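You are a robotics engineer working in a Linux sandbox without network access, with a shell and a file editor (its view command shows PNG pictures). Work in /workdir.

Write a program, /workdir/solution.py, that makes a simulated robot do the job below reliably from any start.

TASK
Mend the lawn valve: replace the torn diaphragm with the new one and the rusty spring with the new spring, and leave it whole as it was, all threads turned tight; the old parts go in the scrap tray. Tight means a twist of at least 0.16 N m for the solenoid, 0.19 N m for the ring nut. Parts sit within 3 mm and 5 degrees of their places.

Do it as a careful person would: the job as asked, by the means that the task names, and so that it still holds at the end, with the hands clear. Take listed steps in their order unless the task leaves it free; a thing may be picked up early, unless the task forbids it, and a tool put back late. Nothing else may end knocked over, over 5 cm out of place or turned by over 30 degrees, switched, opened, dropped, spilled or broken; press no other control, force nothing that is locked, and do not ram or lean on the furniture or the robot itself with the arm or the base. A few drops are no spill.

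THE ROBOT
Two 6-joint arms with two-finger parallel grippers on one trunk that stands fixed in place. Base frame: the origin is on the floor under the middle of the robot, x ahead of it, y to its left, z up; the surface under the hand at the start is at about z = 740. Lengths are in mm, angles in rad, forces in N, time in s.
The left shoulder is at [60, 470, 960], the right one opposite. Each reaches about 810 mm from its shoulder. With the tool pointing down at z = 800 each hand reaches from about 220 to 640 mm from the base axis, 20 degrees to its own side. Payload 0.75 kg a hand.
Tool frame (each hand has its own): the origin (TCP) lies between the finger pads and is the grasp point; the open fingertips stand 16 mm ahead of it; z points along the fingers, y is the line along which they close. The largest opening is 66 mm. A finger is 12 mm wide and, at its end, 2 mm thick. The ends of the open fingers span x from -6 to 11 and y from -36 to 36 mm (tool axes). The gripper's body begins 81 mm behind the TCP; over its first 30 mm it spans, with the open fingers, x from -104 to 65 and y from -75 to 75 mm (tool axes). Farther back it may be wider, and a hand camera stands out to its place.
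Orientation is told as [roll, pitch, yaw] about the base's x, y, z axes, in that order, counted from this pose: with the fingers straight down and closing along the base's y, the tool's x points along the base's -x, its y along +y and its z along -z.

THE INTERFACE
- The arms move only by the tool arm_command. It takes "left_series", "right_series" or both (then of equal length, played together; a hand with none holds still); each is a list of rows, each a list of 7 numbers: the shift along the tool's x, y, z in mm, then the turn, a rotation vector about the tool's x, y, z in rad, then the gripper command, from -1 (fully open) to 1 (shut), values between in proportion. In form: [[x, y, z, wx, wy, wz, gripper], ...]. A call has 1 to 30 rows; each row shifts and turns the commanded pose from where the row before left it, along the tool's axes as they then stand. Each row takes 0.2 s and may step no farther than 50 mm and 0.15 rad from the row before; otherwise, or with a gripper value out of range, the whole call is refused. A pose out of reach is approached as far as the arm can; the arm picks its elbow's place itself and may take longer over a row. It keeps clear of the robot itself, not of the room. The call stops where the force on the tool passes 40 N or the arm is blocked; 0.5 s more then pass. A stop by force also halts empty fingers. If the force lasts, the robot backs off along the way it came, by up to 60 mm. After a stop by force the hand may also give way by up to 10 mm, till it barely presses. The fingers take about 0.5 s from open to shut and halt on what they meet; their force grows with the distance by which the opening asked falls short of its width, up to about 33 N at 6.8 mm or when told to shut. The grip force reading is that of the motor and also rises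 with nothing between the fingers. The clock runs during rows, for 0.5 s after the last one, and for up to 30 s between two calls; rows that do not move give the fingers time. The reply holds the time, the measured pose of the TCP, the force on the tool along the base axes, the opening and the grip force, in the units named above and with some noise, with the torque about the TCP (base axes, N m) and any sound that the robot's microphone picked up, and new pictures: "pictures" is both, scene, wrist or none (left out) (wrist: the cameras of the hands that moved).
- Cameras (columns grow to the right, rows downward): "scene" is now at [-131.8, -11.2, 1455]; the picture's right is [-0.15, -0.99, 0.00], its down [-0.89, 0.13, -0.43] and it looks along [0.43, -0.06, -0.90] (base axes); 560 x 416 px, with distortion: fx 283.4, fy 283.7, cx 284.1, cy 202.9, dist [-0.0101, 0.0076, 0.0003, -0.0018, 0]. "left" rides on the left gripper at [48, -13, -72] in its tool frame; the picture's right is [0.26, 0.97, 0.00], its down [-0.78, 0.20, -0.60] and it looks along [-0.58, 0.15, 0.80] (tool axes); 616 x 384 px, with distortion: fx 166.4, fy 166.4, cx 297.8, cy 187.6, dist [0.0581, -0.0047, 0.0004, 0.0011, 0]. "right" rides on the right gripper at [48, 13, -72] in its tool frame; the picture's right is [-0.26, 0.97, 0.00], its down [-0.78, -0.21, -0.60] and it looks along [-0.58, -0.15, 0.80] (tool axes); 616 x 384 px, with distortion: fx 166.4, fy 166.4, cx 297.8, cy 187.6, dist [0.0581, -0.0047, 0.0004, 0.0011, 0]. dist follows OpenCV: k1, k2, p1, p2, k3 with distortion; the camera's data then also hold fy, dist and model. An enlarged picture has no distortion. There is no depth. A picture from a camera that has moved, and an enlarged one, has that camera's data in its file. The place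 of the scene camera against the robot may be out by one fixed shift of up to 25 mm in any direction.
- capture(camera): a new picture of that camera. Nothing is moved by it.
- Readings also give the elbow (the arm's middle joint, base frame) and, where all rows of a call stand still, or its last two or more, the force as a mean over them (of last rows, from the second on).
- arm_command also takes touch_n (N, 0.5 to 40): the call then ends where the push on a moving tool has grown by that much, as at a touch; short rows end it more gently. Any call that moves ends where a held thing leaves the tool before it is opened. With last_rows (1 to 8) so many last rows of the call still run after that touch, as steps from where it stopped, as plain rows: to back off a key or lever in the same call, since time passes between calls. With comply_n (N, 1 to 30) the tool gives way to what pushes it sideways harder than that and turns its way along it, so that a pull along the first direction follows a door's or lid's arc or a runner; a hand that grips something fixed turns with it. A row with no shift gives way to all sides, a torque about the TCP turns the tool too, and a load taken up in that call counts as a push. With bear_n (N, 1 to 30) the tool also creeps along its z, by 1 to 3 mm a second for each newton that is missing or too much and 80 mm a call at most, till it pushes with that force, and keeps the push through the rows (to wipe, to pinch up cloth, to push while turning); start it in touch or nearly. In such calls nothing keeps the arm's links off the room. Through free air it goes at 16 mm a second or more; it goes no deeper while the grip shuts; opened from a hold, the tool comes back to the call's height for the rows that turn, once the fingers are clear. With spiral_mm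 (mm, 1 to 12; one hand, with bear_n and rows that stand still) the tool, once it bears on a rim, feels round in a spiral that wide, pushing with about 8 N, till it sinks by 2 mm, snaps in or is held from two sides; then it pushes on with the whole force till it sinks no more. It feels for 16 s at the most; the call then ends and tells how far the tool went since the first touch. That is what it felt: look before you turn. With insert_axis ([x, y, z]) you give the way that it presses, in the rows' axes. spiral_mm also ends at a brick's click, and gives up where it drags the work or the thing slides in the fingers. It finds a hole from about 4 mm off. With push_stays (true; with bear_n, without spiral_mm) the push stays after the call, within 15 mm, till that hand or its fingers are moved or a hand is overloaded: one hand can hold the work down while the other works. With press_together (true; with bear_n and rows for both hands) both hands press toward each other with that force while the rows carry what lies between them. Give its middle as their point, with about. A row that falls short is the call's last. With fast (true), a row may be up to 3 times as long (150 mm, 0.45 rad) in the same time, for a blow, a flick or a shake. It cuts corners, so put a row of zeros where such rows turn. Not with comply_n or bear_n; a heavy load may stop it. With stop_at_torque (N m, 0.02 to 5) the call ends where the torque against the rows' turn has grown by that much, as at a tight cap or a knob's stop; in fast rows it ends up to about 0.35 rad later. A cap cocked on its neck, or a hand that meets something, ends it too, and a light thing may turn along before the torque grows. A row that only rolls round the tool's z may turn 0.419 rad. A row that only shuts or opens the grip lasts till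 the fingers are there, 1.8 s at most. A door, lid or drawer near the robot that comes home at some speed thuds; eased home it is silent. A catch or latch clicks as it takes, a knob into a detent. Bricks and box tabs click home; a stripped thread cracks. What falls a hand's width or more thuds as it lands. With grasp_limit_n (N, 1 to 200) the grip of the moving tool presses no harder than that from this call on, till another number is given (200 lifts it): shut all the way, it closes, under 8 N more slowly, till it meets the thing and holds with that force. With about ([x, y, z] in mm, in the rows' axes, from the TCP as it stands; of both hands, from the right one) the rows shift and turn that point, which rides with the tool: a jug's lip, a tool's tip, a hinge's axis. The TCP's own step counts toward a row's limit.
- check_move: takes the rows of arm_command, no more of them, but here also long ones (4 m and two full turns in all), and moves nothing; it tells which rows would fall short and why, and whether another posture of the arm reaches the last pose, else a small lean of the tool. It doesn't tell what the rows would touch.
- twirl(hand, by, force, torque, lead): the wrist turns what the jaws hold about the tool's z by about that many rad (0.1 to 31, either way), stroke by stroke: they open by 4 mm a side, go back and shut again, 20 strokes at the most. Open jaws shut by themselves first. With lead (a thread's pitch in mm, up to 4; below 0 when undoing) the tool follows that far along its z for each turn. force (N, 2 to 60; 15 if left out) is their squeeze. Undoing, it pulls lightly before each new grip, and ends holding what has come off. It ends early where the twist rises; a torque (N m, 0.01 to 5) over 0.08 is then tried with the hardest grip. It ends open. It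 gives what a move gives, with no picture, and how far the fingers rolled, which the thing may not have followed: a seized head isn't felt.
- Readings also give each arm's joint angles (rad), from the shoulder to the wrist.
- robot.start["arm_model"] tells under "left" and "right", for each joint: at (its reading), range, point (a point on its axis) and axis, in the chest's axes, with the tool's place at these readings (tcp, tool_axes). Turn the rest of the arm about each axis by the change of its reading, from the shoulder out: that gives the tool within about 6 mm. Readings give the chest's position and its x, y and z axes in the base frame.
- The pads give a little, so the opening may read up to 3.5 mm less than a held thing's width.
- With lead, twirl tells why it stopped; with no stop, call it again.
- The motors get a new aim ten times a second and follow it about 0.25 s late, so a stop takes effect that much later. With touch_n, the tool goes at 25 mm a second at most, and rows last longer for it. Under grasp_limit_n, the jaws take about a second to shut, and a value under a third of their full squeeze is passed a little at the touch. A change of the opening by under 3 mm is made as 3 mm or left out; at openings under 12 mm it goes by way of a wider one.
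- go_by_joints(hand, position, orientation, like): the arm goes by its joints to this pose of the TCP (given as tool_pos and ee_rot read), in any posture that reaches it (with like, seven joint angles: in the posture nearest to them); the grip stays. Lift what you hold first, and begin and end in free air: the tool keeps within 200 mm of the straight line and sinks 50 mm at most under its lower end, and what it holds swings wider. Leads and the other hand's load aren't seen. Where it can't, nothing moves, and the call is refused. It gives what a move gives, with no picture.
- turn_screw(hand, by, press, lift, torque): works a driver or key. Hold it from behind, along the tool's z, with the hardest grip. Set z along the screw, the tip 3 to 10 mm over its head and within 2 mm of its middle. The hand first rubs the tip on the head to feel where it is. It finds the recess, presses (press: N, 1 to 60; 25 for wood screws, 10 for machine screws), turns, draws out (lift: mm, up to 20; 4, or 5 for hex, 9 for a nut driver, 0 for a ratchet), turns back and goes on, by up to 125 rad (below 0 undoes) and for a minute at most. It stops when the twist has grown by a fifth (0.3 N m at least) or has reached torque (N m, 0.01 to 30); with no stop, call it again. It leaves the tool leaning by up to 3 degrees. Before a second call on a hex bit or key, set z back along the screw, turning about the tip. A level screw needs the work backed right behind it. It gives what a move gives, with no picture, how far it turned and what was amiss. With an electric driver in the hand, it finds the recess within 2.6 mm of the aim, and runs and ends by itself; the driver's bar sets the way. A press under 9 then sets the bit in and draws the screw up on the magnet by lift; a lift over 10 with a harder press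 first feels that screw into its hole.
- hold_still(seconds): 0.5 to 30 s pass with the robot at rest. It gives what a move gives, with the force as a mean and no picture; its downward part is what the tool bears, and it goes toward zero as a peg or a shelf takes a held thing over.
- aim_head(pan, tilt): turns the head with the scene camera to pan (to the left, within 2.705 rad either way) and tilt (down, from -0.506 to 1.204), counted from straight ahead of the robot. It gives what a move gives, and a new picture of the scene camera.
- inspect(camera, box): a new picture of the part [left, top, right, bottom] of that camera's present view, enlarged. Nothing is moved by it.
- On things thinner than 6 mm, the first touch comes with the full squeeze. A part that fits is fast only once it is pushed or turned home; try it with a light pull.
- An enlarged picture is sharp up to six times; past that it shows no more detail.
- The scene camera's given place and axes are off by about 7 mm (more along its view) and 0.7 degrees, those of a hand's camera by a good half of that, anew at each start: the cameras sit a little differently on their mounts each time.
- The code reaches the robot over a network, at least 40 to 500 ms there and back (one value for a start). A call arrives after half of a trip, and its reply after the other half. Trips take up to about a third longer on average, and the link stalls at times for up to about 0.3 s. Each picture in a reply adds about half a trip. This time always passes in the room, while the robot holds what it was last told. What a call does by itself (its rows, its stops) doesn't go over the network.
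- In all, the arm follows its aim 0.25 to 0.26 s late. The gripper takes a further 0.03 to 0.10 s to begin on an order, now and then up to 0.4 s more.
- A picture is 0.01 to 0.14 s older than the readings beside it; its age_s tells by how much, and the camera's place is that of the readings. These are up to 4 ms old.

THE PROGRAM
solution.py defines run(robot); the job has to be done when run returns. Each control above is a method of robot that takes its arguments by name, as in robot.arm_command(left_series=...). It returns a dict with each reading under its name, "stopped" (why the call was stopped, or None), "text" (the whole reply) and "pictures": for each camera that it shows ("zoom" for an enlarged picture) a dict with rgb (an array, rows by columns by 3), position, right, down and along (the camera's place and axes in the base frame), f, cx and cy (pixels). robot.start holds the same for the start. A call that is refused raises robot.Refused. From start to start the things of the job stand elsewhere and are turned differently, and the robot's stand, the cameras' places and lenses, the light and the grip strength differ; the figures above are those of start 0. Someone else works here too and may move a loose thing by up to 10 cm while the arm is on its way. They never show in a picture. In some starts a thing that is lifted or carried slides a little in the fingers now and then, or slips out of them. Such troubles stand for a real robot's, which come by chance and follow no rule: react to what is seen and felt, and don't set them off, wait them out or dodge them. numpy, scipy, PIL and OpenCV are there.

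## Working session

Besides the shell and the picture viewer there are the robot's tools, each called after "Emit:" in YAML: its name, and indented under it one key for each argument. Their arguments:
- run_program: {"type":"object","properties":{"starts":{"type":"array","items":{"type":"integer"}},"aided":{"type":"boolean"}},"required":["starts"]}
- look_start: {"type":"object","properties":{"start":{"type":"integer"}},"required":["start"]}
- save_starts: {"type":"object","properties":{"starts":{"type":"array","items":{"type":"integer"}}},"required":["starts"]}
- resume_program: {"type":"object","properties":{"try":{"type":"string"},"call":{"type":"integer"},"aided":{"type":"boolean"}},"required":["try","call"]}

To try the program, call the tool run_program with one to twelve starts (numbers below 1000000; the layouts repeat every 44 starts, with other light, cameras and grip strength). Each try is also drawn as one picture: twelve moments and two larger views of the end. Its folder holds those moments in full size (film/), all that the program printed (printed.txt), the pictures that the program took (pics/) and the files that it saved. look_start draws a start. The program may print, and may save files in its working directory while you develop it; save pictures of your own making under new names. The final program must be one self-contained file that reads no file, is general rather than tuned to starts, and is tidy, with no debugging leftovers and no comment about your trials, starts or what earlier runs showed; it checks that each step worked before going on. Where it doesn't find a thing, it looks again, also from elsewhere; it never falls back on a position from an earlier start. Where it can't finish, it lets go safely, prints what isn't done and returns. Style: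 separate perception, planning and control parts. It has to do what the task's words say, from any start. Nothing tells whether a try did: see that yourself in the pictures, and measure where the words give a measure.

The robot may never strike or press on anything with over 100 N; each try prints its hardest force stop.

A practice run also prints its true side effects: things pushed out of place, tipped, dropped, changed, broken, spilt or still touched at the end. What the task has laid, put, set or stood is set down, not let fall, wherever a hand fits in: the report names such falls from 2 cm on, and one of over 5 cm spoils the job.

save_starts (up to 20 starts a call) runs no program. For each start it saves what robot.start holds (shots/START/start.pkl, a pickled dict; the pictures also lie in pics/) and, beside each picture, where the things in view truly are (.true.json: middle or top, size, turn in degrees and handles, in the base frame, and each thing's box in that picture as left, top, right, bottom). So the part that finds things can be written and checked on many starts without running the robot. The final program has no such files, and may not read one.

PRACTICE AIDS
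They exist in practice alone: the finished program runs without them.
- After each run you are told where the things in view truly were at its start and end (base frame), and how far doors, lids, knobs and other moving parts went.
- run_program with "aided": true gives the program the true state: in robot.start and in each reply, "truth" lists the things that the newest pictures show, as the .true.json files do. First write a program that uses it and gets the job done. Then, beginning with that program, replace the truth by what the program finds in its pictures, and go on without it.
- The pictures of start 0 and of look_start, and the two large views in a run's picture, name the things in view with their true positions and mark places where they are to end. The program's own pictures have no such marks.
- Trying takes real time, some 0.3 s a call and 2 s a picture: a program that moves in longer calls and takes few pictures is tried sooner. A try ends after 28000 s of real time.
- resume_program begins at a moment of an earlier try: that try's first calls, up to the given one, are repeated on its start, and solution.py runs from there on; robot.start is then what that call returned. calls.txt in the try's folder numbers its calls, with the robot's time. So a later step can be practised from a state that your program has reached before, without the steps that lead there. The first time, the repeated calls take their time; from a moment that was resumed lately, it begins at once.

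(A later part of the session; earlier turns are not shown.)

```bash
cd /workdir && cat src/e_control.py src/f_plan.py
```

```text
# ======================================================================== control: one arm with its hand and camera

DECK = block([-400, -720, 0], [185, 720, 830])     # the robot's own body
PAD = np.array([2.0, 0.0, 11.0])                   # the point of the tool that a grip is centred on
Hold = namedtuple('Hold', 'part pose')             # a part in the fingers, with its pose in the tool's axes


class Trouble(Exception):
    """A step did not work."""


class Chain:
    """Kinematics of one arm as its motors read it: waist, shoulder, elbow, forearm, wrist pitch, wrist roll.

    The arms are mirror images; sense makes their joints count alike."""
    JOINTS = [0, 1, 3, 4, 5, 6]

    def __init__(self, model, chest):
        mirror = np.sign(model['axis'][0][2])
        self.sense = np.array([mirror, 1, 1, mirror, 1, -mirror])
        self.zero = self.angles(model['at'])
        self.limits = np.sort(np.array(model['range'])[self.JOINTS] * self.sense[:, None])
        self.points = chest.at(np.array(model['point'])[self.JOINTS])
        self.axes = unit(np.array(model['axis'])[self.JOINTS] * self.sense[:, None]) @ chest.R.T
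        u, _, v = np.linalg.svd(np.array(model['tool_axes']).T)
        self.tool = chest @ Pose(model['tcp'], u @ v)
        self.shoulder = self.points[1]
        self.span = norm(self.points[2] - self.shoulder) + norm(self.points[4] - self.points[2])
        self.hand = norm(self.tool.p - self.points[4])

    def angles(self, readings):
        return np.array(readings)[self.JOINTS] * self.sense

    def forward(self, q):
        """The tool's pose and the joints' axes and points."""
        link, axes, points = Pose(np.zeros(3)), [], []
        for axis, point, rotation in zip(self.axes, self.points, turn(self.axes * (q - self.zero)[:, None])):
            axes.append(link.R @ axis)
            points.append(link.at(point))
            link = link @ Pose(point - rotation @ point, rotation)
        return link @ self.tool, np.array(axes), np.array(points)

    def jacobian(self, q):
        tool, axes, points = self.forward(q)
        return np.hstack([np.cross(axes, tool.p - points), axes]).T

    def solve(self, goal, q, pose_at=None):
        """The joint angles near q that bring the tool (or what pose_at makes of the angles) to the goal."""
        scale = np.array([1, 1, 1, 200, 200, 200.0])
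        for _ in range(50):
            pose = pose_at(q) if pose_at else self.forward(q)[0]
            miss = np.r_[goal.p - pose.p, turn_vector(goal.R @ pose.R.T)] * scale
            slope = self.jacobian(q) * scale[:, None]
            step = np.linalg.solve(slope.T @ slope + 4 * np.eye(6), slope.T @ miss)
            q = q + step * min(1.0, 0.3 / max(np.abs(step).max(), 1e-9))
            q[2] = max(q[2], 0.22)
            if np.abs(step).max() < 2e-5:
                break
        return q


class Link:
    """The robot, with its latest readings."""

    def __init__(self, robot):
        self.robot, self.readings = robot, robot.start

    def call(self, name, **arguments):
        reply = getattr(self.robot, name)(**arguments)
        if 'left_tool_pos' in reply:
            self.readings = reply
        return reply


class Head:
    """The scene camera; shift is the error of its place."""

    def __init__(self, link):
        self.link, self.shift = link, np.zeros(3)
        self.picture = link.readings['pictures']['scene']

    def view_of(self, picture):
        view = View(picture, camera_pose(picture).shifted(self.shift))
        view.blockers = [DECK]
        return view

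    def aim(self, pan, tilt):
        self.picture = self.link.call('aim_head', pan=pan, tilt=tilt)['pictures']['scene']
        return self.view_of(self.picture)

    def look(self, points, margin=2):
        box = box_around(self.view_of(self.picture), points, margin)
        return self.view_of(self.link.call('inspect', camera='scene', box=box)['pictures']['zoom'])


class Hand:
    """Poses given to and by a Hand are its readings, corrected by what its camera has seen."""
    # How far a joint's aim has to turn back before the joint follows, and how far it may lead the joint.
    SLACK = np.array([0.006, 0.022, 0.009, 0.005, 0.006, 0.009])
    LEAD = np.array([[-0.018, -0.05, -0.02, -0.03, -0.025, -0.025], [0.018, 0.022, 0.035, 0.03, 0.025, 0.025]])
    SPARE_REACH = 3.0
    ROLL_END = 2.75

    def __init__(self, link, side):
        self.link, self.side = link, side
        start = link.readings
        self.chain = Chain(start['arm_model'][side], Pose(start['chest position'], np.array(start['chest axes']).T))
        self.raw_camera = start['pictures'][side]
        s = 1 if side == 'left' else -1
        self.nominal_mount = camera_pose({
            'position': [48.3, -12.8 * s, -72.4], 'right': [0.256 * s, 0.9667, 0],
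            'down': [-0.7757, 0.2055 * s, -0.5968], 'along': [-0.5768, 0.1528 * s, 0.8024]})
        self.mount = self.nominal_mount
        self.camera_bias = self.read().p - (camera_pose(self.raw_camera) @ self.mount.inverse()).p
        self.twist = np.zeros(2)       # error of the read orientation about the forearm and the wrist's pitch axis
        self.shift = np.zeros(3)       # error of the read place
        self.opening = OPEN
        self.hold = None
        self.resync()

    # ---- state

    def reading(self, name):
        return self.link.readings[f'{self.side}_{name}']

    def read(self):
        return Pose(self.reading('tool_pos'), Rotation.from_euler('xyz', self.reading('ee_rot')).as_matrix() @ TOOL_DOWN)

    @property
    def width(self):
        return float(self.reading('gripper_width'))

    def joints(self, read=None):
        return self.chain.solve(read or self.read(), self.chain.angles(self.reading('joint angles')))

    def pose_at(self, q):
        tool, axes, _ = self.chain.forward(q)
        return Pose(tool.p + self.shift, turn(self.twist @ axes[3:5]) @ tool.R)

    def pose(self):
        return self.pose_at(self.joints())

    def resync(self):
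        """Start afresh from where the arm is, after the robot has set its aim by itself."""
        self.aim, self.way = self.joints(), np.zeros(6)

    def rebase(self):
        """In free air, tell the robot the aim outright: it cuts short without notice an aim that the arm cannot follow."""
        self.resync()
        pose, like = self.chain.forward(self.aim)[0], np.zeros(7)
        like[Chain.JOINTS] = self.aim * self.chain.sense
        try:
            self.link.call('go_by_joints', hand=self.side, position=pose.p.tolist(), like=like.tolist(),
                           orientation=Rotation.from_matrix(pose.R @ TOOL_DOWN).as_euler('xyz').tolist())
        except self.link.robot.Refused:
            pass

    def level_by(self, axis):
        """Correct the read orientation so that a direction, seen in a thing that stands upright, points up."""
        axes = self.chain.forward(self.joints())[1][3:5]
        self.twist = self.twist + np.linalg.solve(axes[:, :2].T, turn_vector(swing(axis, UP))[:2])

    # ---- reach

    @property
    def shoulder(self):
        return self.chain.shoulder + self.shift

    def bearing(self, place):
        return float(np.arctan2(*(np.asarray(place) - self.shoulder)[1::-1]))

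    def down(self, place, roll=0.0):
        """The tool pointing down at a place, the camera toward the shoulder unless rolled."""
        return Pose(place, pointing_down(self.bearing(place) + roll))

    def spare_reach(self, pose):
        outward = heading(self.bearing(pose.p))
        error = turn(self.twist @ [outward, np.cross(UP, outward)])
        return self.chain.span - norm(pose.p - self.chain.hand * error.T @ pose.axis - self.shoulder) - self.SPARE_REACH

    def within_reach(self, pose, point=PAD):
        """The pose, leaned outward about a point of the tool as little as the arm's length demands."""
        pivot, across = pose.at(point), np.cross(heading(self.bearing(pose.p)), UP)
        for lean in np.arange(0, 1.0, 0.005):
            rotation = turn(across * lean)
            leaned = Pose(pivot + rotation @ (pose.p - pivot), rotation @ pose.R)
            if self.spare_reach(leaned) > 0:
                return leaned
        raise Trouble(f'the {self.side} hand cannot reach {np.round(pose.p)}')

    def joints_for(self, pose):
        q = self.joints()
        q[0] += wrap(self.bearing(pose.p) - self.bearing(self.pose_at(q).p))
        q = self.chain.solve(pose, q, self.pose_at)
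        q[5] = wrap(q[5])
        return np.clip(q, self.chain.limits[:, 0] + 0.02, self.chain.limits[:, 1] - 0.02)

    def can_take(self, *poses):
        """Whether the arm gets through these poses in an easy posture, clear of the robot's own body."""
        rows, last = [], self.aim
        for pose in map(self.within_reach, poses):
            q = self.joints_for(pose)
            if norm(self.pose_at(q).p - pose.p) > 2 or abs(q[3]) > 1.4 or q[4] < 0.2 or abs(q[5]) > self.ROLL_END:
                return False
            rows, last = rows + self.rows_between(last, q, 150, 0.9), q
        return 'every row is in reach' in self.link.call('check_move', **{f'{self.side}_series': rows[:30]})

    # ---- moving

    def send(self, rows, may_stop=False, **options):
        for first in range(0, len(rows), 30):
            stopped = self.link.call('arm_command', **{f'{self.side}_series': rows[first:first + 30]}, **options)['stopped']
            if first + 30 >= len(rows) and norm(self.chain.forward(self.aim)[0].p - self.read().p) > 35:
                stopped = stopped or 'it fell short'
            if stopped:
                self.resync()
            if self.hold and self.width < self.hold.part.width - 5:
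                part, self.hold = self.hold.part, None
                raise Trouble(f'the {part.name} slipped out of the fingers')
            if stopped and not may_stop:
                raise Trouble(f'the {self.side} arm was stopped: {stopped}')
            if stopped:
                return False
        return True

    def row(self, shift=(0, 0, 0), rotation=(0, 0, 0)):
        return [float(v) for v in (*shift, *rotation, np.clip(1 - 2 * self.opening / OPEN, -1, 1))]

    def rows_between(self, first, second, step, turn_step):
        """Rows along the straight line between the poses at two sets of joint angles."""
        start, end = self.chain.forward(first)[0], self.chain.forward(second)[0]
        turned = max(norm(turn_vector(start.R.T @ end.R)), 1.2 * abs(second[5] - first[5]), np.abs(second - first).max())
        count = int(max(norm(end.p - start.p) / step, turned / turn_step)) + 1
        rows, last = [], start
        for part in np.arange(1, count + 1) / count:
            pose = Pose(start.p + part * (end.p - start.p), self.chain.forward(first + part * (second - first))[0].R)
            rows.append(self.row(last.local(pose.p), turn_vector(last.R.T @ pose.R)))
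            last = pose
        return rows

    def rows_to(self, aim, step=30.0):
        rows, self.aim = self.rows_between(self.aim, aim, step, min(0.12, step / 150)), aim
        return rows

    def nudge(self, change, least=0.0015, step=30.0):
        """Turn the joints by so much from where they are, taking up each one's slack."""
        q, moving = self.joints(), np.abs(change) > least
        way = np.where(moving, np.sign(change), self.way)
        aim = q + np.clip(self.aim - q + (way - self.way) * self.SLACK / 2, *self.LEAD) + change * moving
        aim[2] = max(aim[2], 0.26)
        self.way = way
        self.send(self.rows_to(aim, step))

    def move(self, pose, step=30.0):
        self.nudge(self.joints_for(self.within_reach(pose)) - self.joints(), step=step)

    def roll(self, by, rate=0.4, **options):
        """Turn the tool about its own z, with the last joint alone."""
        count = int(abs(by) / rate) + 1
        self.aim = self.aim - [0, 0, 0, 0, 0, by]
        return self.send([self.row(rotation=(0, 0, by / count))] * count, **options)

    def roll_to(self, angle):
        self.roll(self.aim[5] - angle)

    def trim(self, miss, point):
        """Shift a point of the tool a little on the level with the wrist, whose joints stick least."""
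        q = self.joints()
        _, axes, points = self.chain.forward(q)
        slope = np.cross(axes[3:5], self.pose_at(q).at(point) - self.shift - points[3:5])[:, :2].T
        self.nudge(np.r_[0, 0, 0, np.linalg.solve(slope, miss[:2]), 0], 0.0012, 10)

    def settle(self, pose, across=0.7, along=1.5, point=PAD):
        """Bring a point of the tool to where it is in this pose, within these bounds on the level and in height."""
        pose = self.within_reach(pose, point)
        goal, wanted = self.joints_for(pose), pose.at(point)
        for attempt in range(18):
            now, ease = self.pose(), max(1.0, attempt / 7)
            miss = (wanted - now.at(point)) / ease
            placed = abs(miss[2]) < along and angle_between(pose.axis, now.axis) < 0.025 * ease
            if placed and norm(miss[:2]) < across:
                return
            if placed and norm(miss[:2]) < 4:
                self.trim(miss * ease, point)
            else:
                self.nudge(goal - self.joints(), 0.003, 12)
        raise Trouble(f'the {self.side} hand did not get within {np.round(wanted - self.pose().at(point), 1)} mm of its place')

    def lower(self, pose, point, steer=0.0):
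        """Let a point of the tool down in short steps to where it is in this pose, or till something bears it.

        It is kept over that place for the first steer mm. Returns how far above it the point has stayed."""
        wanted, start, owed = pose.at(point), self.pose().at(point)[2], 0.0
        free_lead = self.aim - self.joints()
        for _ in range(40):
            before = self.pose().at(point)
            if before[2] - wanted[2] < 0.7 or owed > 6.5:
                break
            steering = start - before[2] < steer and owed < 3
            if steering and apart(before, wanted) > 0.9:
                self.trim(wanted - before, point)
            here, step = self.pose(), min(3.0, before[2] - wanted[2] + 1)
            if owed < 1.5:
                free_lead = self.aim - self.joints()
            self.nudge(self.joints_for(self.within_reach(here.shifted(-UP * step), point)) - self.joints(), 0.0005, 10)
            owed = max(0.0, 0.8 * owed + step - (here.at(point) - self.pose().at(point))[2])
        if owed > 3:
            self.send(self.rows_to(self.joints() + free_lead, 10))
        return self.pose().at(point)[2] - wanted[2]

    def grip(self, opening, force=None):
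        """Move the fingers, with each joint's aim taken back to the middle of its slack, where it does not creep."""
        aim, self.way = self.aim - self.way * self.SLACK / 2, np.zeros(6)
        rows = self.rows_to(aim)
        self.opening = opening
        self.send(rows + [self.row()] * 2, **({'grasp_limit_n': force} if force else {}))
        return self.width

    # ---- seeing

    def look(self, points=None, margin=2):
        """A picture from the hand's camera: all it sees, or an enlargement of the part that holds these points."""
        if points is None:
            picture = self.link.call('capture', camera=self.side)['pictures'][self.side]
        else:
            box = box_around(View(self.raw_camera, self.pose() @ self.mount), points, margin)
            picture = self.link.call('inspect', camera=self.side, box=box)['pictures']['zoom']
        view = View(picture)
        view.joints = self.joints((view.camera @ self.nominal_mount.inverse()).shifted(self.camera_bias))
        return self.place_view(view)

    def place_view(self, view):
        """Set where one of its pictures was taken from, by all that the hand knows of its errors now."""
        view.tool = self.pose_at(view.joints)
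        view.camera = view.tool @ self.mount
        view.blockers = [hull.placed(view.tool) for hull in finger_hulls(self.width)] + [DECK]
        return view

    def calibrate(self):
        """Find how the camera sits on its mount from where it sees the fingertips."""
        view = self.look(self.pose().at(finger_shape(self.width)(None).points), margin=18)
        view.blockers = []
        found = fit_fingers(view, view.tool, self.width)
        if found.share > 0.85:
            self.mount = found.pose.inverse() @ view.camera
        return found.share > 0.85

    def sight_in(self, seen, true):
        """Turn the camera about the fingertips so that what it saw at one point of the tool's axes lies at another."""
        tips = UP * FINGER_END
        rotation = swing(seen - tips, true - tips)
        self.mount = Pose(tips - rotation @ tips, rotation) @ self.mount


def box_around(view, points, margin):
    """The part of a picture that holds the points, no smaller than what can be enlarged sharply."""
    pixels = view.project(points).reshape(-1, 2).clip(0, view.size - 1)
    low, high = pixels.min(0) - margin, pixels.max(0) + margin
    half = np.minimum(np.maximum((high - low) / 2, view.size / 12), view.size / 2)
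    middle = ((low + high) / 2).clip(half, view.size - half)
    return [int(round(v)) for v in (*(middle - half), *(middle + half))]


# ======================================================================== planning: grasps, releases and free places

UPRIGHT_REACH = 585.0     # from the shoulder, with the tool pointing straight down at the bench
LEANING_REACH = 690.0
LEANS = (0.0, -0.2, 0.2, -0.35, -0.5, -0.7, -0.9)     # of the tool against a part's axis; below 0 the camera dips


class Bench:
    """What is known of the work: the valve, the parts in it, the places of the loose ones, and where it is bare."""

    def __init__(self, valve):
        self.valve, self.tray = valve, None
        self.inside = [OLD_DIAPHRAGM, OLD_SPRING, BONNET]
        self.places = {}
        self.chart = Chart(self.level, 4.0)
        self.looks, self.sightings, self.redness = np.zeros((3,) + self.chart.points.shape[:2])

    @property
    def level(self):
        return self.valve.p[2]

    def in_valve(self, height):
        return self.valve.shifted(UP * height)

    def note_bare(self, view):
        hue = self.chart.lay(view, wood_hue, np.nan)
        wood = np.isfinite(hue)
        if wood.sum() > 500:
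            self.looks += self.chart.seen(view)
            self.sightings[wood] += 1
            self.redness[wood] += hue[wood] - np.median(hue[wood])

    @property
    def bare(self):
        """Where the bench's own wood has been seen; boards that lie on it are redder."""
        redness = cv2.blur(self.redness, (5, 5)) / np.maximum(cv2.blur(self.sightings, (5, 5)), 0.1)
        boards = cv2.dilate(cv2.erode((redness > 0.06).astype(np.uint8), disc(6)), disc(10))
        return (self.sightings > 0.45 * self.looks) & (boards == 0)

    def obstacles(self, without):
        valve = [block(-PLATE * [1, 1, 0], PLATE)] + BODY_HULLS + (TOP_HULLS if BONNET in self.inside else [])
        parts = [hull for part, pose in self.places.items() if part is not without for hull in hulls_of(part, pose)]
        return [DECK] + [hull.placed(self.valve) for hull in valve] + parts

    def is_taken(self, place, part):
        """Whether what is seen at a place is known to be something other than this part."""
        if part in SPARES and (np.abs(self.tray.local(place)) < TRAY)[:2].all():
            return True
        return any(apart(place, pose.p) < 0.8 * thing.radius for thing, pose in self.places.items())


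def hand_points(opening):
    """Points all over the fingers and the gripper's body."""
    fingers = [[FINGER_MIDDLE + x, side * min(opening / 2 + y, 75), FINGER_END - back]
               for back in (0, 10, 20, 35, 50, 65, 80) for x in (-5.1 - 0.34 * back, 4.8 + 0.21 * back)
               for y in (0.1 * back, 1.7 + 0.44 * back) for side in (-1, 1)]
    body = [[x, y, z] for x in np.linspace(-104, 65, 8) for y in np.linspace(-75, 75, 7) for z in (-81, -111)]
    return np.array(fingers + body + [[60, y, -62] for y in (-35, 0, 35)])


def crowding(tool, opening, obstacles, level):
    """A cost that grows as the hand comes near the bench or a thing on it, and is infinite where it would hit one."""
    points = tool.at(hand_points(opening))
    gap = min([hull.gap(points) for hull in obstacles] + [2 * (points[:, 2].min() - level) + 6])
    return np.inf if gap < 0 else max(0.0, 1 - gap / 20) ** 2 * 3


def awkwardness(hand, tool):
    """A cost for tilting and rolling the tool, infinite beyond the arm's reach."""
    roll = wrap(tool.yaw - hand.down(tool.p).yaw)
    short = max(0.0, 8 - hand.spare_reach(tool))
    return np.inf if short > 14 else angle_between(tool.axis, -UP) + 0.12 * abs(roll) + 0.05 * short


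def hover(tool, part):
    """The pose from which the hand looks at a part and then comes down on it."""
    return tool.shifted(-tool.axis * (part.height - part.pinch + 30))


def gripping(part, pose, yaw=0.0, lean=0.0, pad=PAD):
    R = pose.R @ pointing_down(yaw) @ turn([0, lean, 0])
    return Pose(pose.at(UP * part.pinch) - R @ pad, R)


def grasps(hand, bench, part, pose):
    """Tool poses that grip a loose part, with their costs, best first; a straight hold is worth most."""
    obstacles, middle, options = bench.obstacles(part), middle_of(part, pose), []
    axes = [pose.axis, -pose.axis] if part in SPRINGS and pose.tilt > 0.8 else [pose.axis]
    for axis in axes:
        R = tipped(angle_between(axis, UP), np.arctan2(axis[1], axis[0]))
        laid = Pose(middle - axis * part.height / 2, R)
        for lean in LEANS:
            for yaw in np.arange(24) * np.pi / 12:
                tool = gripping(part, laid, yaw, lean)
                cost = awkwardness(hand, tool) + (1 + 2 * abs(lean) if lean else 0)
                if np.isfinite(cost) and tool.axis[2] < -0.6:
                    cost += crowding(tool, part.opening, obstacles, bench.level)
                    cost += 2 * DECK.hides((hover(tool, part) @ hand.mount).p, corners(middle, part.radius)).mean()
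                    options.append((cost, tool))
    return sorted((option for option in options if np.isfinite(option[0])), key=lambda option: option[0])


def releases(hand, bench, place):
    """Tool poses that stand the held part upright with its foot at a place, best first."""
    part, held = hand.hold
    tools = [Pose(place, turn(UP * yaw)) @ held.inverse() for yaw in np.arange(24) * np.pi / 12]
    costs = [awkwardness(hand, tool) + crowding(tool, part.opening, bench.obstacles(part), bench.level) for tool in tools]
    return [tools[i] for i in np.argsort(costs) if np.isfinite(costs[i])]


def across_pipe(hand, valve):
    """The yaw of the tool, against the valve's, at which its camera sees both ends of the valve's plate."""
    return min((-np.pi / 2, np.pi / 2), key=lambda yaw: abs(wrap(valve.yaw + yaw - hand.bearing(valve.p))))


def free_places(bench, part, setter, fetcher, other):
    """Places to set a part down, best first: roomy, handy for the hand that is to fetch it, and out of the way."""
    def distance_from(mask):
        return cv2.distanceTransform((~mask).astype(np.uint8), cv2.DIST_L2, 5) * bench.chart.cell

    points = bench.chart.points
    taken = cv2.morphologyEx((~bench.bare).astype(np.uint8), cv2.MORPH_OPEN, disc(3))
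    maybe_tall = cv2.morphologyEx(taken, cv2.MORPH_OPEN, disc(18)).astype(bool) & (points[..., 0] > 260)
    gaps = [distance_from(taken > 0), points[..., 0] - 215]
    gaps += [(np.abs(pose.local(points)) - size)[..., :2].max(-1) for pose, size in ((bench.valve, PLATE), (bench.tray, TRAY))]
    gaps += [apart(points, pose.p) - 1.5 * thing.radius - 10 for thing, pose in bench.places.items() if thing is not part]
    room = np.min(gaps, 0) - max(part.opening / 2, part.radius)
    cost = 0.05 * apart(points, bench.valve.p) - np.minimum(room, 45)
    cost += 0.4 * np.maximum(0, 130 - distance_from(maybe_tall))
    cost += 0.3 * np.maximum(0, apart(points, fetcher.shoulder) - UPRIGHT_REACH + 15)
    cost += 0.3 * np.maximum(0, 270 - apart(points, setter.shoulder))
    if part is BONNET:
        cost += 0.5 * np.maximum(0, 155 - apart(points, bench.valve.p))
        cost += 0.1 * np.maximum(0, LEANING_REACH + 60 - apart(points, other.shoulder))
    farthest = LEANING_REACH if part in (OLD_SPRING, OLD_DIAPHRAGM) else UPRIGHT_REACH + 10
    usable = (room > 8) & (apart(points, setter.shoulder) < UPRIGHT_REACH + 10) & (apart(points, fetcher.shoulder) < farthest)
    score = np.where(usable, 500 - cost, 0).astype(np.float32)
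    return [at_height(points[cell], bench.level) for cell in bench.chart.peaks(score, 1, 16)]
```

```bash
cd /workdir && cat src/a_geometry.py src/b_fit.py
```

```text
"""Mend a lawn valve: swap its diaphragm and spring, close it tight, scrap the old parts."""
import copy
from collections import namedtuple

import cv2
import numpy as np
from scipy.spatial.transform import Rotation

# ======================================================================== geometry
# Lengths are in mm, angles in rad.

UP = np.array([0.0, 0.0, 1.0])
TOOL_DOWN = np.diag([-1.0, 1.0, -1.0])


def turn(vector):
    return Rotation.from_rotvec(vector).as_matrix()


def turn_vector(matrix):
    return Rotation.from_matrix(matrix).as_rotvec()


def unit(v):
    v = np.asarray(v, float)
    return v / np.maximum(np.linalg.norm(v, axis=-1, keepdims=True), 1e-12)


def norm(v):
    return float(np.linalg.norm(v))


def angle_between(a, b):
    return float(np.arccos(np.clip(unit(a) @ unit(b), -1, 1)))


def swing(a, b):
    """The smallest rotation that takes direction a to direction b."""
    return turn(unit(np.cross(a, b)) * angle_between(a, b))


def wrap(angle, period=2 * np.pi):
    return (angle + period / 2) % period - period / 2


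def heading(angle):
    return np.array([np.cos(angle), np.sin(angle), 0.0])


def pointing_down(yaw):
    return turn(UP * yaw) @ TOOL_DOWN


def ramp(value, start, end):
    return np.clip((value - start) / (end - start), 0, 1)


def corners(middle, half):
    return middle + np.array([[x, y, z] for x in (-1, 1) for y in (-1, 1) for z in (-1, 1)]) * half


def at_height(place, z):
    return np.array([place[0], place[1], z], float)


def apart(a, b):
    """Distance on the level."""
    return np.linalg.norm((np.asarray(a) - b)[..., :2], axis=-1)


def tipped(tilt, toward):
    """Axes whose z leans toward a heading and whose y stays level."""
    return turn(UP * toward) @ turn([0, tilt, 0])


class Pose:
    """A place p with axes R (columns)."""

    def __init__(self, p, R=None):
        self.p = np.array(p, float)
        self.R = np.eye(3) if R is None else np.array(R, float)

    def __matmul__(self, other):
        return Pose(self.at(other.p), self.R @ other.R)

    def at(self, points):
        return np.asarray(points, float) @ self.R.T + self.p

    def local(self, points):
        return (np.asarray(points, float) - self.p) @ self.R

    def inverse(self):
        return Pose(-self.p @ self.R, self.R.T)

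    def shifted(self, by):
        return Pose(self.p + by, self.R)

    @property
    def axis(self):
        return self.R[:, 2]

    @property
    def yaw(self):
        return float(np.arctan2(self.R[1, 0], self.R[0, 0]))

    @property
    def tilt(self):
        return angle_between(self.axis, UP)


def upright(pose):
    return Pose(pose.p, turn(UP * pose.yaw))


# ======================================================================== perception: pictures and edge fitting

# Colour weights whose sum falls where an edge is crossed outward; ANY takes whatever contrast there is.
RED = (1.0, -0.5, -0.5)
GREEN = (-0.5, 1.0, -0.5)
BLUE = (-0.5, -0.5, 1.0)
DARK = (-0.4, -0.4, -0.2)
LIGHT = (0.3, 0.4, 0.3)
NOT_WOOD = (-0.9, -0.3, 0.6)
ANY = (0.0, 0.0, 0.0)

Edges = namedtuple('Edges', 'points tangents outward cues')
Fit = namedtuple('Fit', 'pose share count')


class View:
    """A picture with its camera's pose (axes: right, down, along) and the things known to block its sight."""

    def __init__(self, picture, camera=None):
        self.rgb = np.ascontiguousarray(picture['rgb'])
        self.smooth = cv2.GaussianBlur(self.rgb.astype(np.float32), (0, 0), 0.9)
        self.camera = camera or camera_pose(picture)
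        self.f = picture['f']
        self.matrix = np.array([[self.f, 0, picture['cx']], [0, picture.get('fy', self.f), picture['cy']], [0, 0, 1.0]])
        self.dist = np.array(picture.get('dist', np.zeros(5)), float)
        self.size = np.array(self.rgb.shape[1::-1])
        self.blockers = []

    def in_axes_of(self, pose):
        view, back = copy.copy(self), pose.inverse()
        view.camera, view.blockers = back @ self.camera, [hull.placed(back) for hull in self.blockers]
        return view

    def wires(self, place):
        """The view, showing light wherever it has the fine stripes that a coil of bright wire at this place makes."""
        scale = min(float(self.pixels_per_mm(place)), 20.0)
        grey = np.log(cv2.GaussianBlur(self.rgb.astype(np.float32).mean(2), (0, 0), max(0.7, 0.15 * scale)) + 15)
        slope = np.hypot(cv2.Sobel(grey, -1, 1, 0), cv2.Sobel(grey, -1, 0, 1)) * scale / 8
        slope = cv2.morphologyEx(slope, cv2.MORPH_CLOSE, disc(scale))
        slope = cv2.morphologyEx(slope, cv2.MORPH_OPEN, disc(1.25 * scale))
        view = copy.copy(self)
        view.smooth = cv2.GaussianBlur(np.dstack([255 * np.tanh((slope / 0.28) ** 2)] * 3), (0, 0), 1.2)
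        return view

    def project(self, points):
        local = self.camera.local(points)
        xy = local[..., :2] / np.maximum(local[..., 2:], 1e-3)
        if self.dist.any():
            k1, k2, p1, p2, _ = self.dist
            x, y = xy[..., 0], xy[..., 1]
            r2 = np.minimum(x * x + y * y, 6.0)
            gain = 1 + k1 * r2 + k2 * r2 * r2
            xy = np.stack([x * gain + 2 * p1 * x * y + p2 * (r2 + 2 * x * x),
                           y * gain + 2 * p2 * x * y + p1 * (r2 + 2 * y * y)], -1)
        return xy * self.matrix[[0, 1], [0, 1]] + self.matrix[:2, 2]

    def pixels_per_mm(self, points):
        return self.f / np.maximum(self.camera.local(points)[..., 2], 1.0)

    def sees(self, points, border=3):
        pixels = self.project(points)
        clear = (pixels > border).all(-1) & (pixels < self.size - 1 - border).all(-1)
        clear &= self.camera.local(points)[..., 2] > 10
        for blocker in self.blockers:
            clear &= ~blocker.hides(self.camera.p, points)
        return clear

    def sample(self, pixels, image=None):
        flat = np.asarray(pixels, np.float32).reshape(-1, 2)
        padded = np.resize(flat, ((len(flat) + 255) // 256, 256, 2))
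        values = cv2.remap(self.smooth if image is None else image, padded, None, cv2.INTER_LINEAR,
                           borderMode=cv2.BORDER_REPLICATE)
        tail = values.shape[2:]
        return values.reshape((-1,) + tail)[:len(flat)].reshape(np.shape(pixels)[:-1] + tail)


def disc(radius):
    return cv2.getStructuringElement(cv2.MORPH_ELLIPSE, (2 * max(int(radius), 1) + 1,) * 2)


def camera_pose(picture):
    u, _, v = np.linalg.svd(np.array([picture['right'], picture['down'], picture['along']], float).T)
    return Pose(picture['position'], u @ v)


class Hull:
    """A convex body, n . x <= d for each face, that hides what lies behind it."""

    def __init__(self, normals, offsets):
        self.normals, self.offsets = np.array(normals, float), np.array(offsets, float)

    def placed(self, pose):
        normals = self.normals @ pose.R.T
        return Hull(normals, self.offsets + normals @ pose.p)

    def gap(self, points):
        return float((points @ self.normals.T - self.offsets).max(-1).min())

    def hides(self, eye, points):
        rate = (np.asarray(points) - eye) @ self.normals.T
        rate = np.where(np.abs(rate) < 1e-9, 1e-9, rate)
        cut = (self.offsets - self.normals @ eye) / rate
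        enter = np.where(rate < 0, cut, 0).max(-1).clip(min=0)
        leave = np.where(rate > 0, cut, 1).min(-1).clip(max=1)
        return enter < leave


def drum(radius, low, high):
    sides = [heading(a) for a in np.arange(20) * np.pi / 10]
    return Hull(sides + [UP, -UP], [radius] * 20 + [high, -low])


def block(low, high):
    return Hull(np.vstack([np.eye(3), -np.eye(3)]), np.r_[high, -np.array(low, float)])


def line_edge(a, b, outward, cue, count):
    a, b = np.array(a, float), np.array(b, float)
    points = a + np.outer((np.arange(count) + 0.5) / count, b - a)
    return Edges(points, *(np.tile(v, (count, 1)) for v in (unit(b - a), np.array(outward, float), cue)))


def ring_edge(radius, z, cue, count=48, eye=None, side=0):
    """A level circle; side 1 keeps the half of it that a drum of this radius turns to the eye, -1 the other half."""
    angles = (np.arange(count) + 0.5) * 2 * np.pi / count
    radial = np.stack([np.cos(angles), np.sin(angles), 0 * angles], 1)
    if side:
        radial = radial[side * (radial @ eye - radius) > 0]
    return Edges(radial * radius + UP * z, np.cross(UP, radial), radial, np.tile(cue, (len(radial), 1)))


def wall_edges(radius, low, high, cue, eye, count=8):
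    """The two outlines of an upright drum."""
    spread = np.arccos(min(radius / max(norm(eye[:2]), 1e-6), 1.0))
    if spread < 0.3:
        return []
    sides = [heading(np.arctan2(eye[1], eye[0]) + s * spread) for s in (-1, 1)]
    return [line_edge(n * radius + UP * low, n * radius + UP * high, n, cue, count) for n in sides]


def drum_edges(radius, low, high, cue, eye, count=48):
    """The outline of an upright drum."""
    pieces = wall_edges(radius, low, high, cue, eye, count // 6)
    for z, end in ((low, -1), (high, 1)):
        ring = ring_edge(radius, z, cue, count, eye, -1 if end * (eye[2] - z) > 0 else 1)
        pieces.append(ring._replace(outward=ring.outward + end * UP))
    return pieces


def joined(pieces, eye, hulls=()):
    """Edge pieces as one set, without the points that the given bodies hide."""
    edges = Edges(*(np.concatenate(column) for column in zip(*pieces)))
    keep = np.ones(len(edges.points), bool)
    for hull in hulls:
        keep &= ~hull.hides(eye, edges.points)
    return Edges(*(column[keep] for column in edges))


def trace(view, shape, pose):
    """The shape's visible edge points (in its own axes) with their pixels, outward picture normals and cues."""
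    edges = shape(pose.local(view.camera.p))
    edges = Edges(*(column[view.sees(pose.at(edges.points))] for column in edges))
    pixels = view.project(pose.at(edges.points))
    along = unit(view.project(pose.at(edges.points + 0.1 * edges.tangents)) - pixels)
    normals = np.stack([along[:, 1], -along[:, 0]], 1)
    outward = view.project(pose.at(edges.points + 0.1 * edges.outward)) - pixels
    normals *= np.where((normals * outward).sum(1) < 0, -1, 1)[:, None]
    return edges.points, pixels, normals, edges.cues


def contrast(step, cues):
    """How well a colour step (inside minus outside) answers its cue."""
    signed = (step * cues).sum(-1)
    return np.where(np.any(cues != 0, -1), signed, 0.6 * np.linalg.norm(step, axis=-1))


def find_edges(view, pixels, normals, cues, reach):
    """For each point, the offset along its normal (within reach, px) of the best edge, and that edge's strength."""
    half = int(np.ceil(reach.max())) + 2
    offsets = np.arange(-half, half + 1.0)
    line = pixels[:, None] + offsets[:, None] * normals[:, None]
    beside = 1.2 * normals[:, None, ::-1] * [1, -1]
    profile = (view.sample(line) + view.sample(line + beside) + view.sample(line - beside)) / 3
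    strength = contrast(profile[:, :-2] - profile[:, 2:], cues[:, None])
    before, here, after = strength[:, :-2], strength[:, 1:-1], strength[:, 2:]
    offsets = offsets[2:-2]
    peak = (here >= before) & (here > after) & (here > 0) & (np.abs(offsets) <= reach[:, None])
    score = np.where(peak, np.sqrt(here.clip(min=0)) * np.exp(-0.7 * (offsets / reach[:, None]) ** 2), 0)
    rows, best = np.arange(len(pixels)), score.argmax(1)
    bend = (before - 2 * here + after)[rows, best].clip(max=-1e-6)
    fine = (0.5 * (before - after)[rows, best] / bend).clip(-0.5, 0.5)
    return offsets[best] + fine, np.where(score[rows, best] > 0, here[rows, best], 0)


def slide(view, shape, pose, reach):
    """The pose moved across the line of sight, by up to reach, to where the shape's edges have most contrast."""
    points, pixels, normals, cues = trace(view, shape, pose)
    if len(points) < 8:
        return pose
    middle = pose.at(points.mean(0))
    scale = float(view.pixels_per_mm(middle))
    stride = max(1.5, reach * scale / 14)
    grid = np.arange(-14, 15)[np.abs(np.arange(-14, 15)) * stride <= reach * scale + 1] * stride
    shifts = np.stack(np.meshgrid(grid, grid), -1).reshape(-1, 2)
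    image = cv2.GaussianBlur(view.smooth, (0, 0), 0.5 * stride)
    moved = pixels + shifts[:, None]
    step = view.sample(moved - stride * normals, image) - view.sample(moved + stride * normals, image)
    score = np.tanh(contrast(step, cues) / 40).mean(1)
    best = shifts[np.argmax(score - 0.03 * np.linalg.norm(shifts, axis=1) / (reach * scale))]
    return pose.shifted(view.camera.R[:, :2] @ best / scale)


def fit(views, shape, pose, windows, shift=10.0, lean=0.1, spin=1e-4):
    """Fit a shape's pose to the edges in some pictures, searching within each of the windows (mm) in turn.

    shift, lean and spin tell how well the given pose is known. The share is that of edge points which agree."""
    prior = 1 / np.r_[np.broadcast_to(shift, 3), np.broadcast_to(lean, 2), spin]
    first, state = pose, np.zeros(6)

    def moved(s):
        return Pose(first.p + s[:3], first.R @ turn(s[3:]))

    def misses(s):
        at = moved(s).at
        return np.concatenate([((view.project(at(points)) - found) * normals).sum(1) for view, points, found, normals in sights])

    share, count = 0.0, 0
    for window in windows:
        sights, measures = [], []
        for view in views:
            points, pixels, normals, cues = trace(view, shape, moved(state))
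            if len(points) >= 8:
                scale = view.pixels_per_mm(moved(state).at(points))
                reach = (window * scale).clip(2.5, 60)
                offset, strength = find_edges(view, pixels, normals, cues, reach)
                sights.append((view, points, pixels + offset[:, None] * normals, normals))
                measures.append([scale, reach, (strength / 12).clip(0, 1) * (strength > 3)])
        if not sights:
            return Fit(moved(state), 0.0, 0)
        scale, reach, trust = np.hstack(measures)
        for spread in (1.0, 0.6, 0.35, 0.2, 0.2):
            miss = misses(state)
            slope = np.stack([(misses(state + d) - miss) / d.sum() for d in np.diag([0.01] * 3 + [1e-4] * 3)], 1)
            weight = trust / (1 + (miss / np.maximum(spread * reach, 0.7)) ** 2) ** 2
            normal = slope.T @ (slope * weight[:, None]) + np.diag(prior ** 2)
            state = state - np.linalg.solve(normal, slope.T @ (weight * miss) + prior ** 2 * state)
        agree = (np.abs(misses(state)) < np.maximum(1.2, max(0.5, 0.65 * window) * scale)) & (trust > 0)
        share, count = float(agree.mean()), len(agree)
    return Fit(moved(state), share, count)
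```

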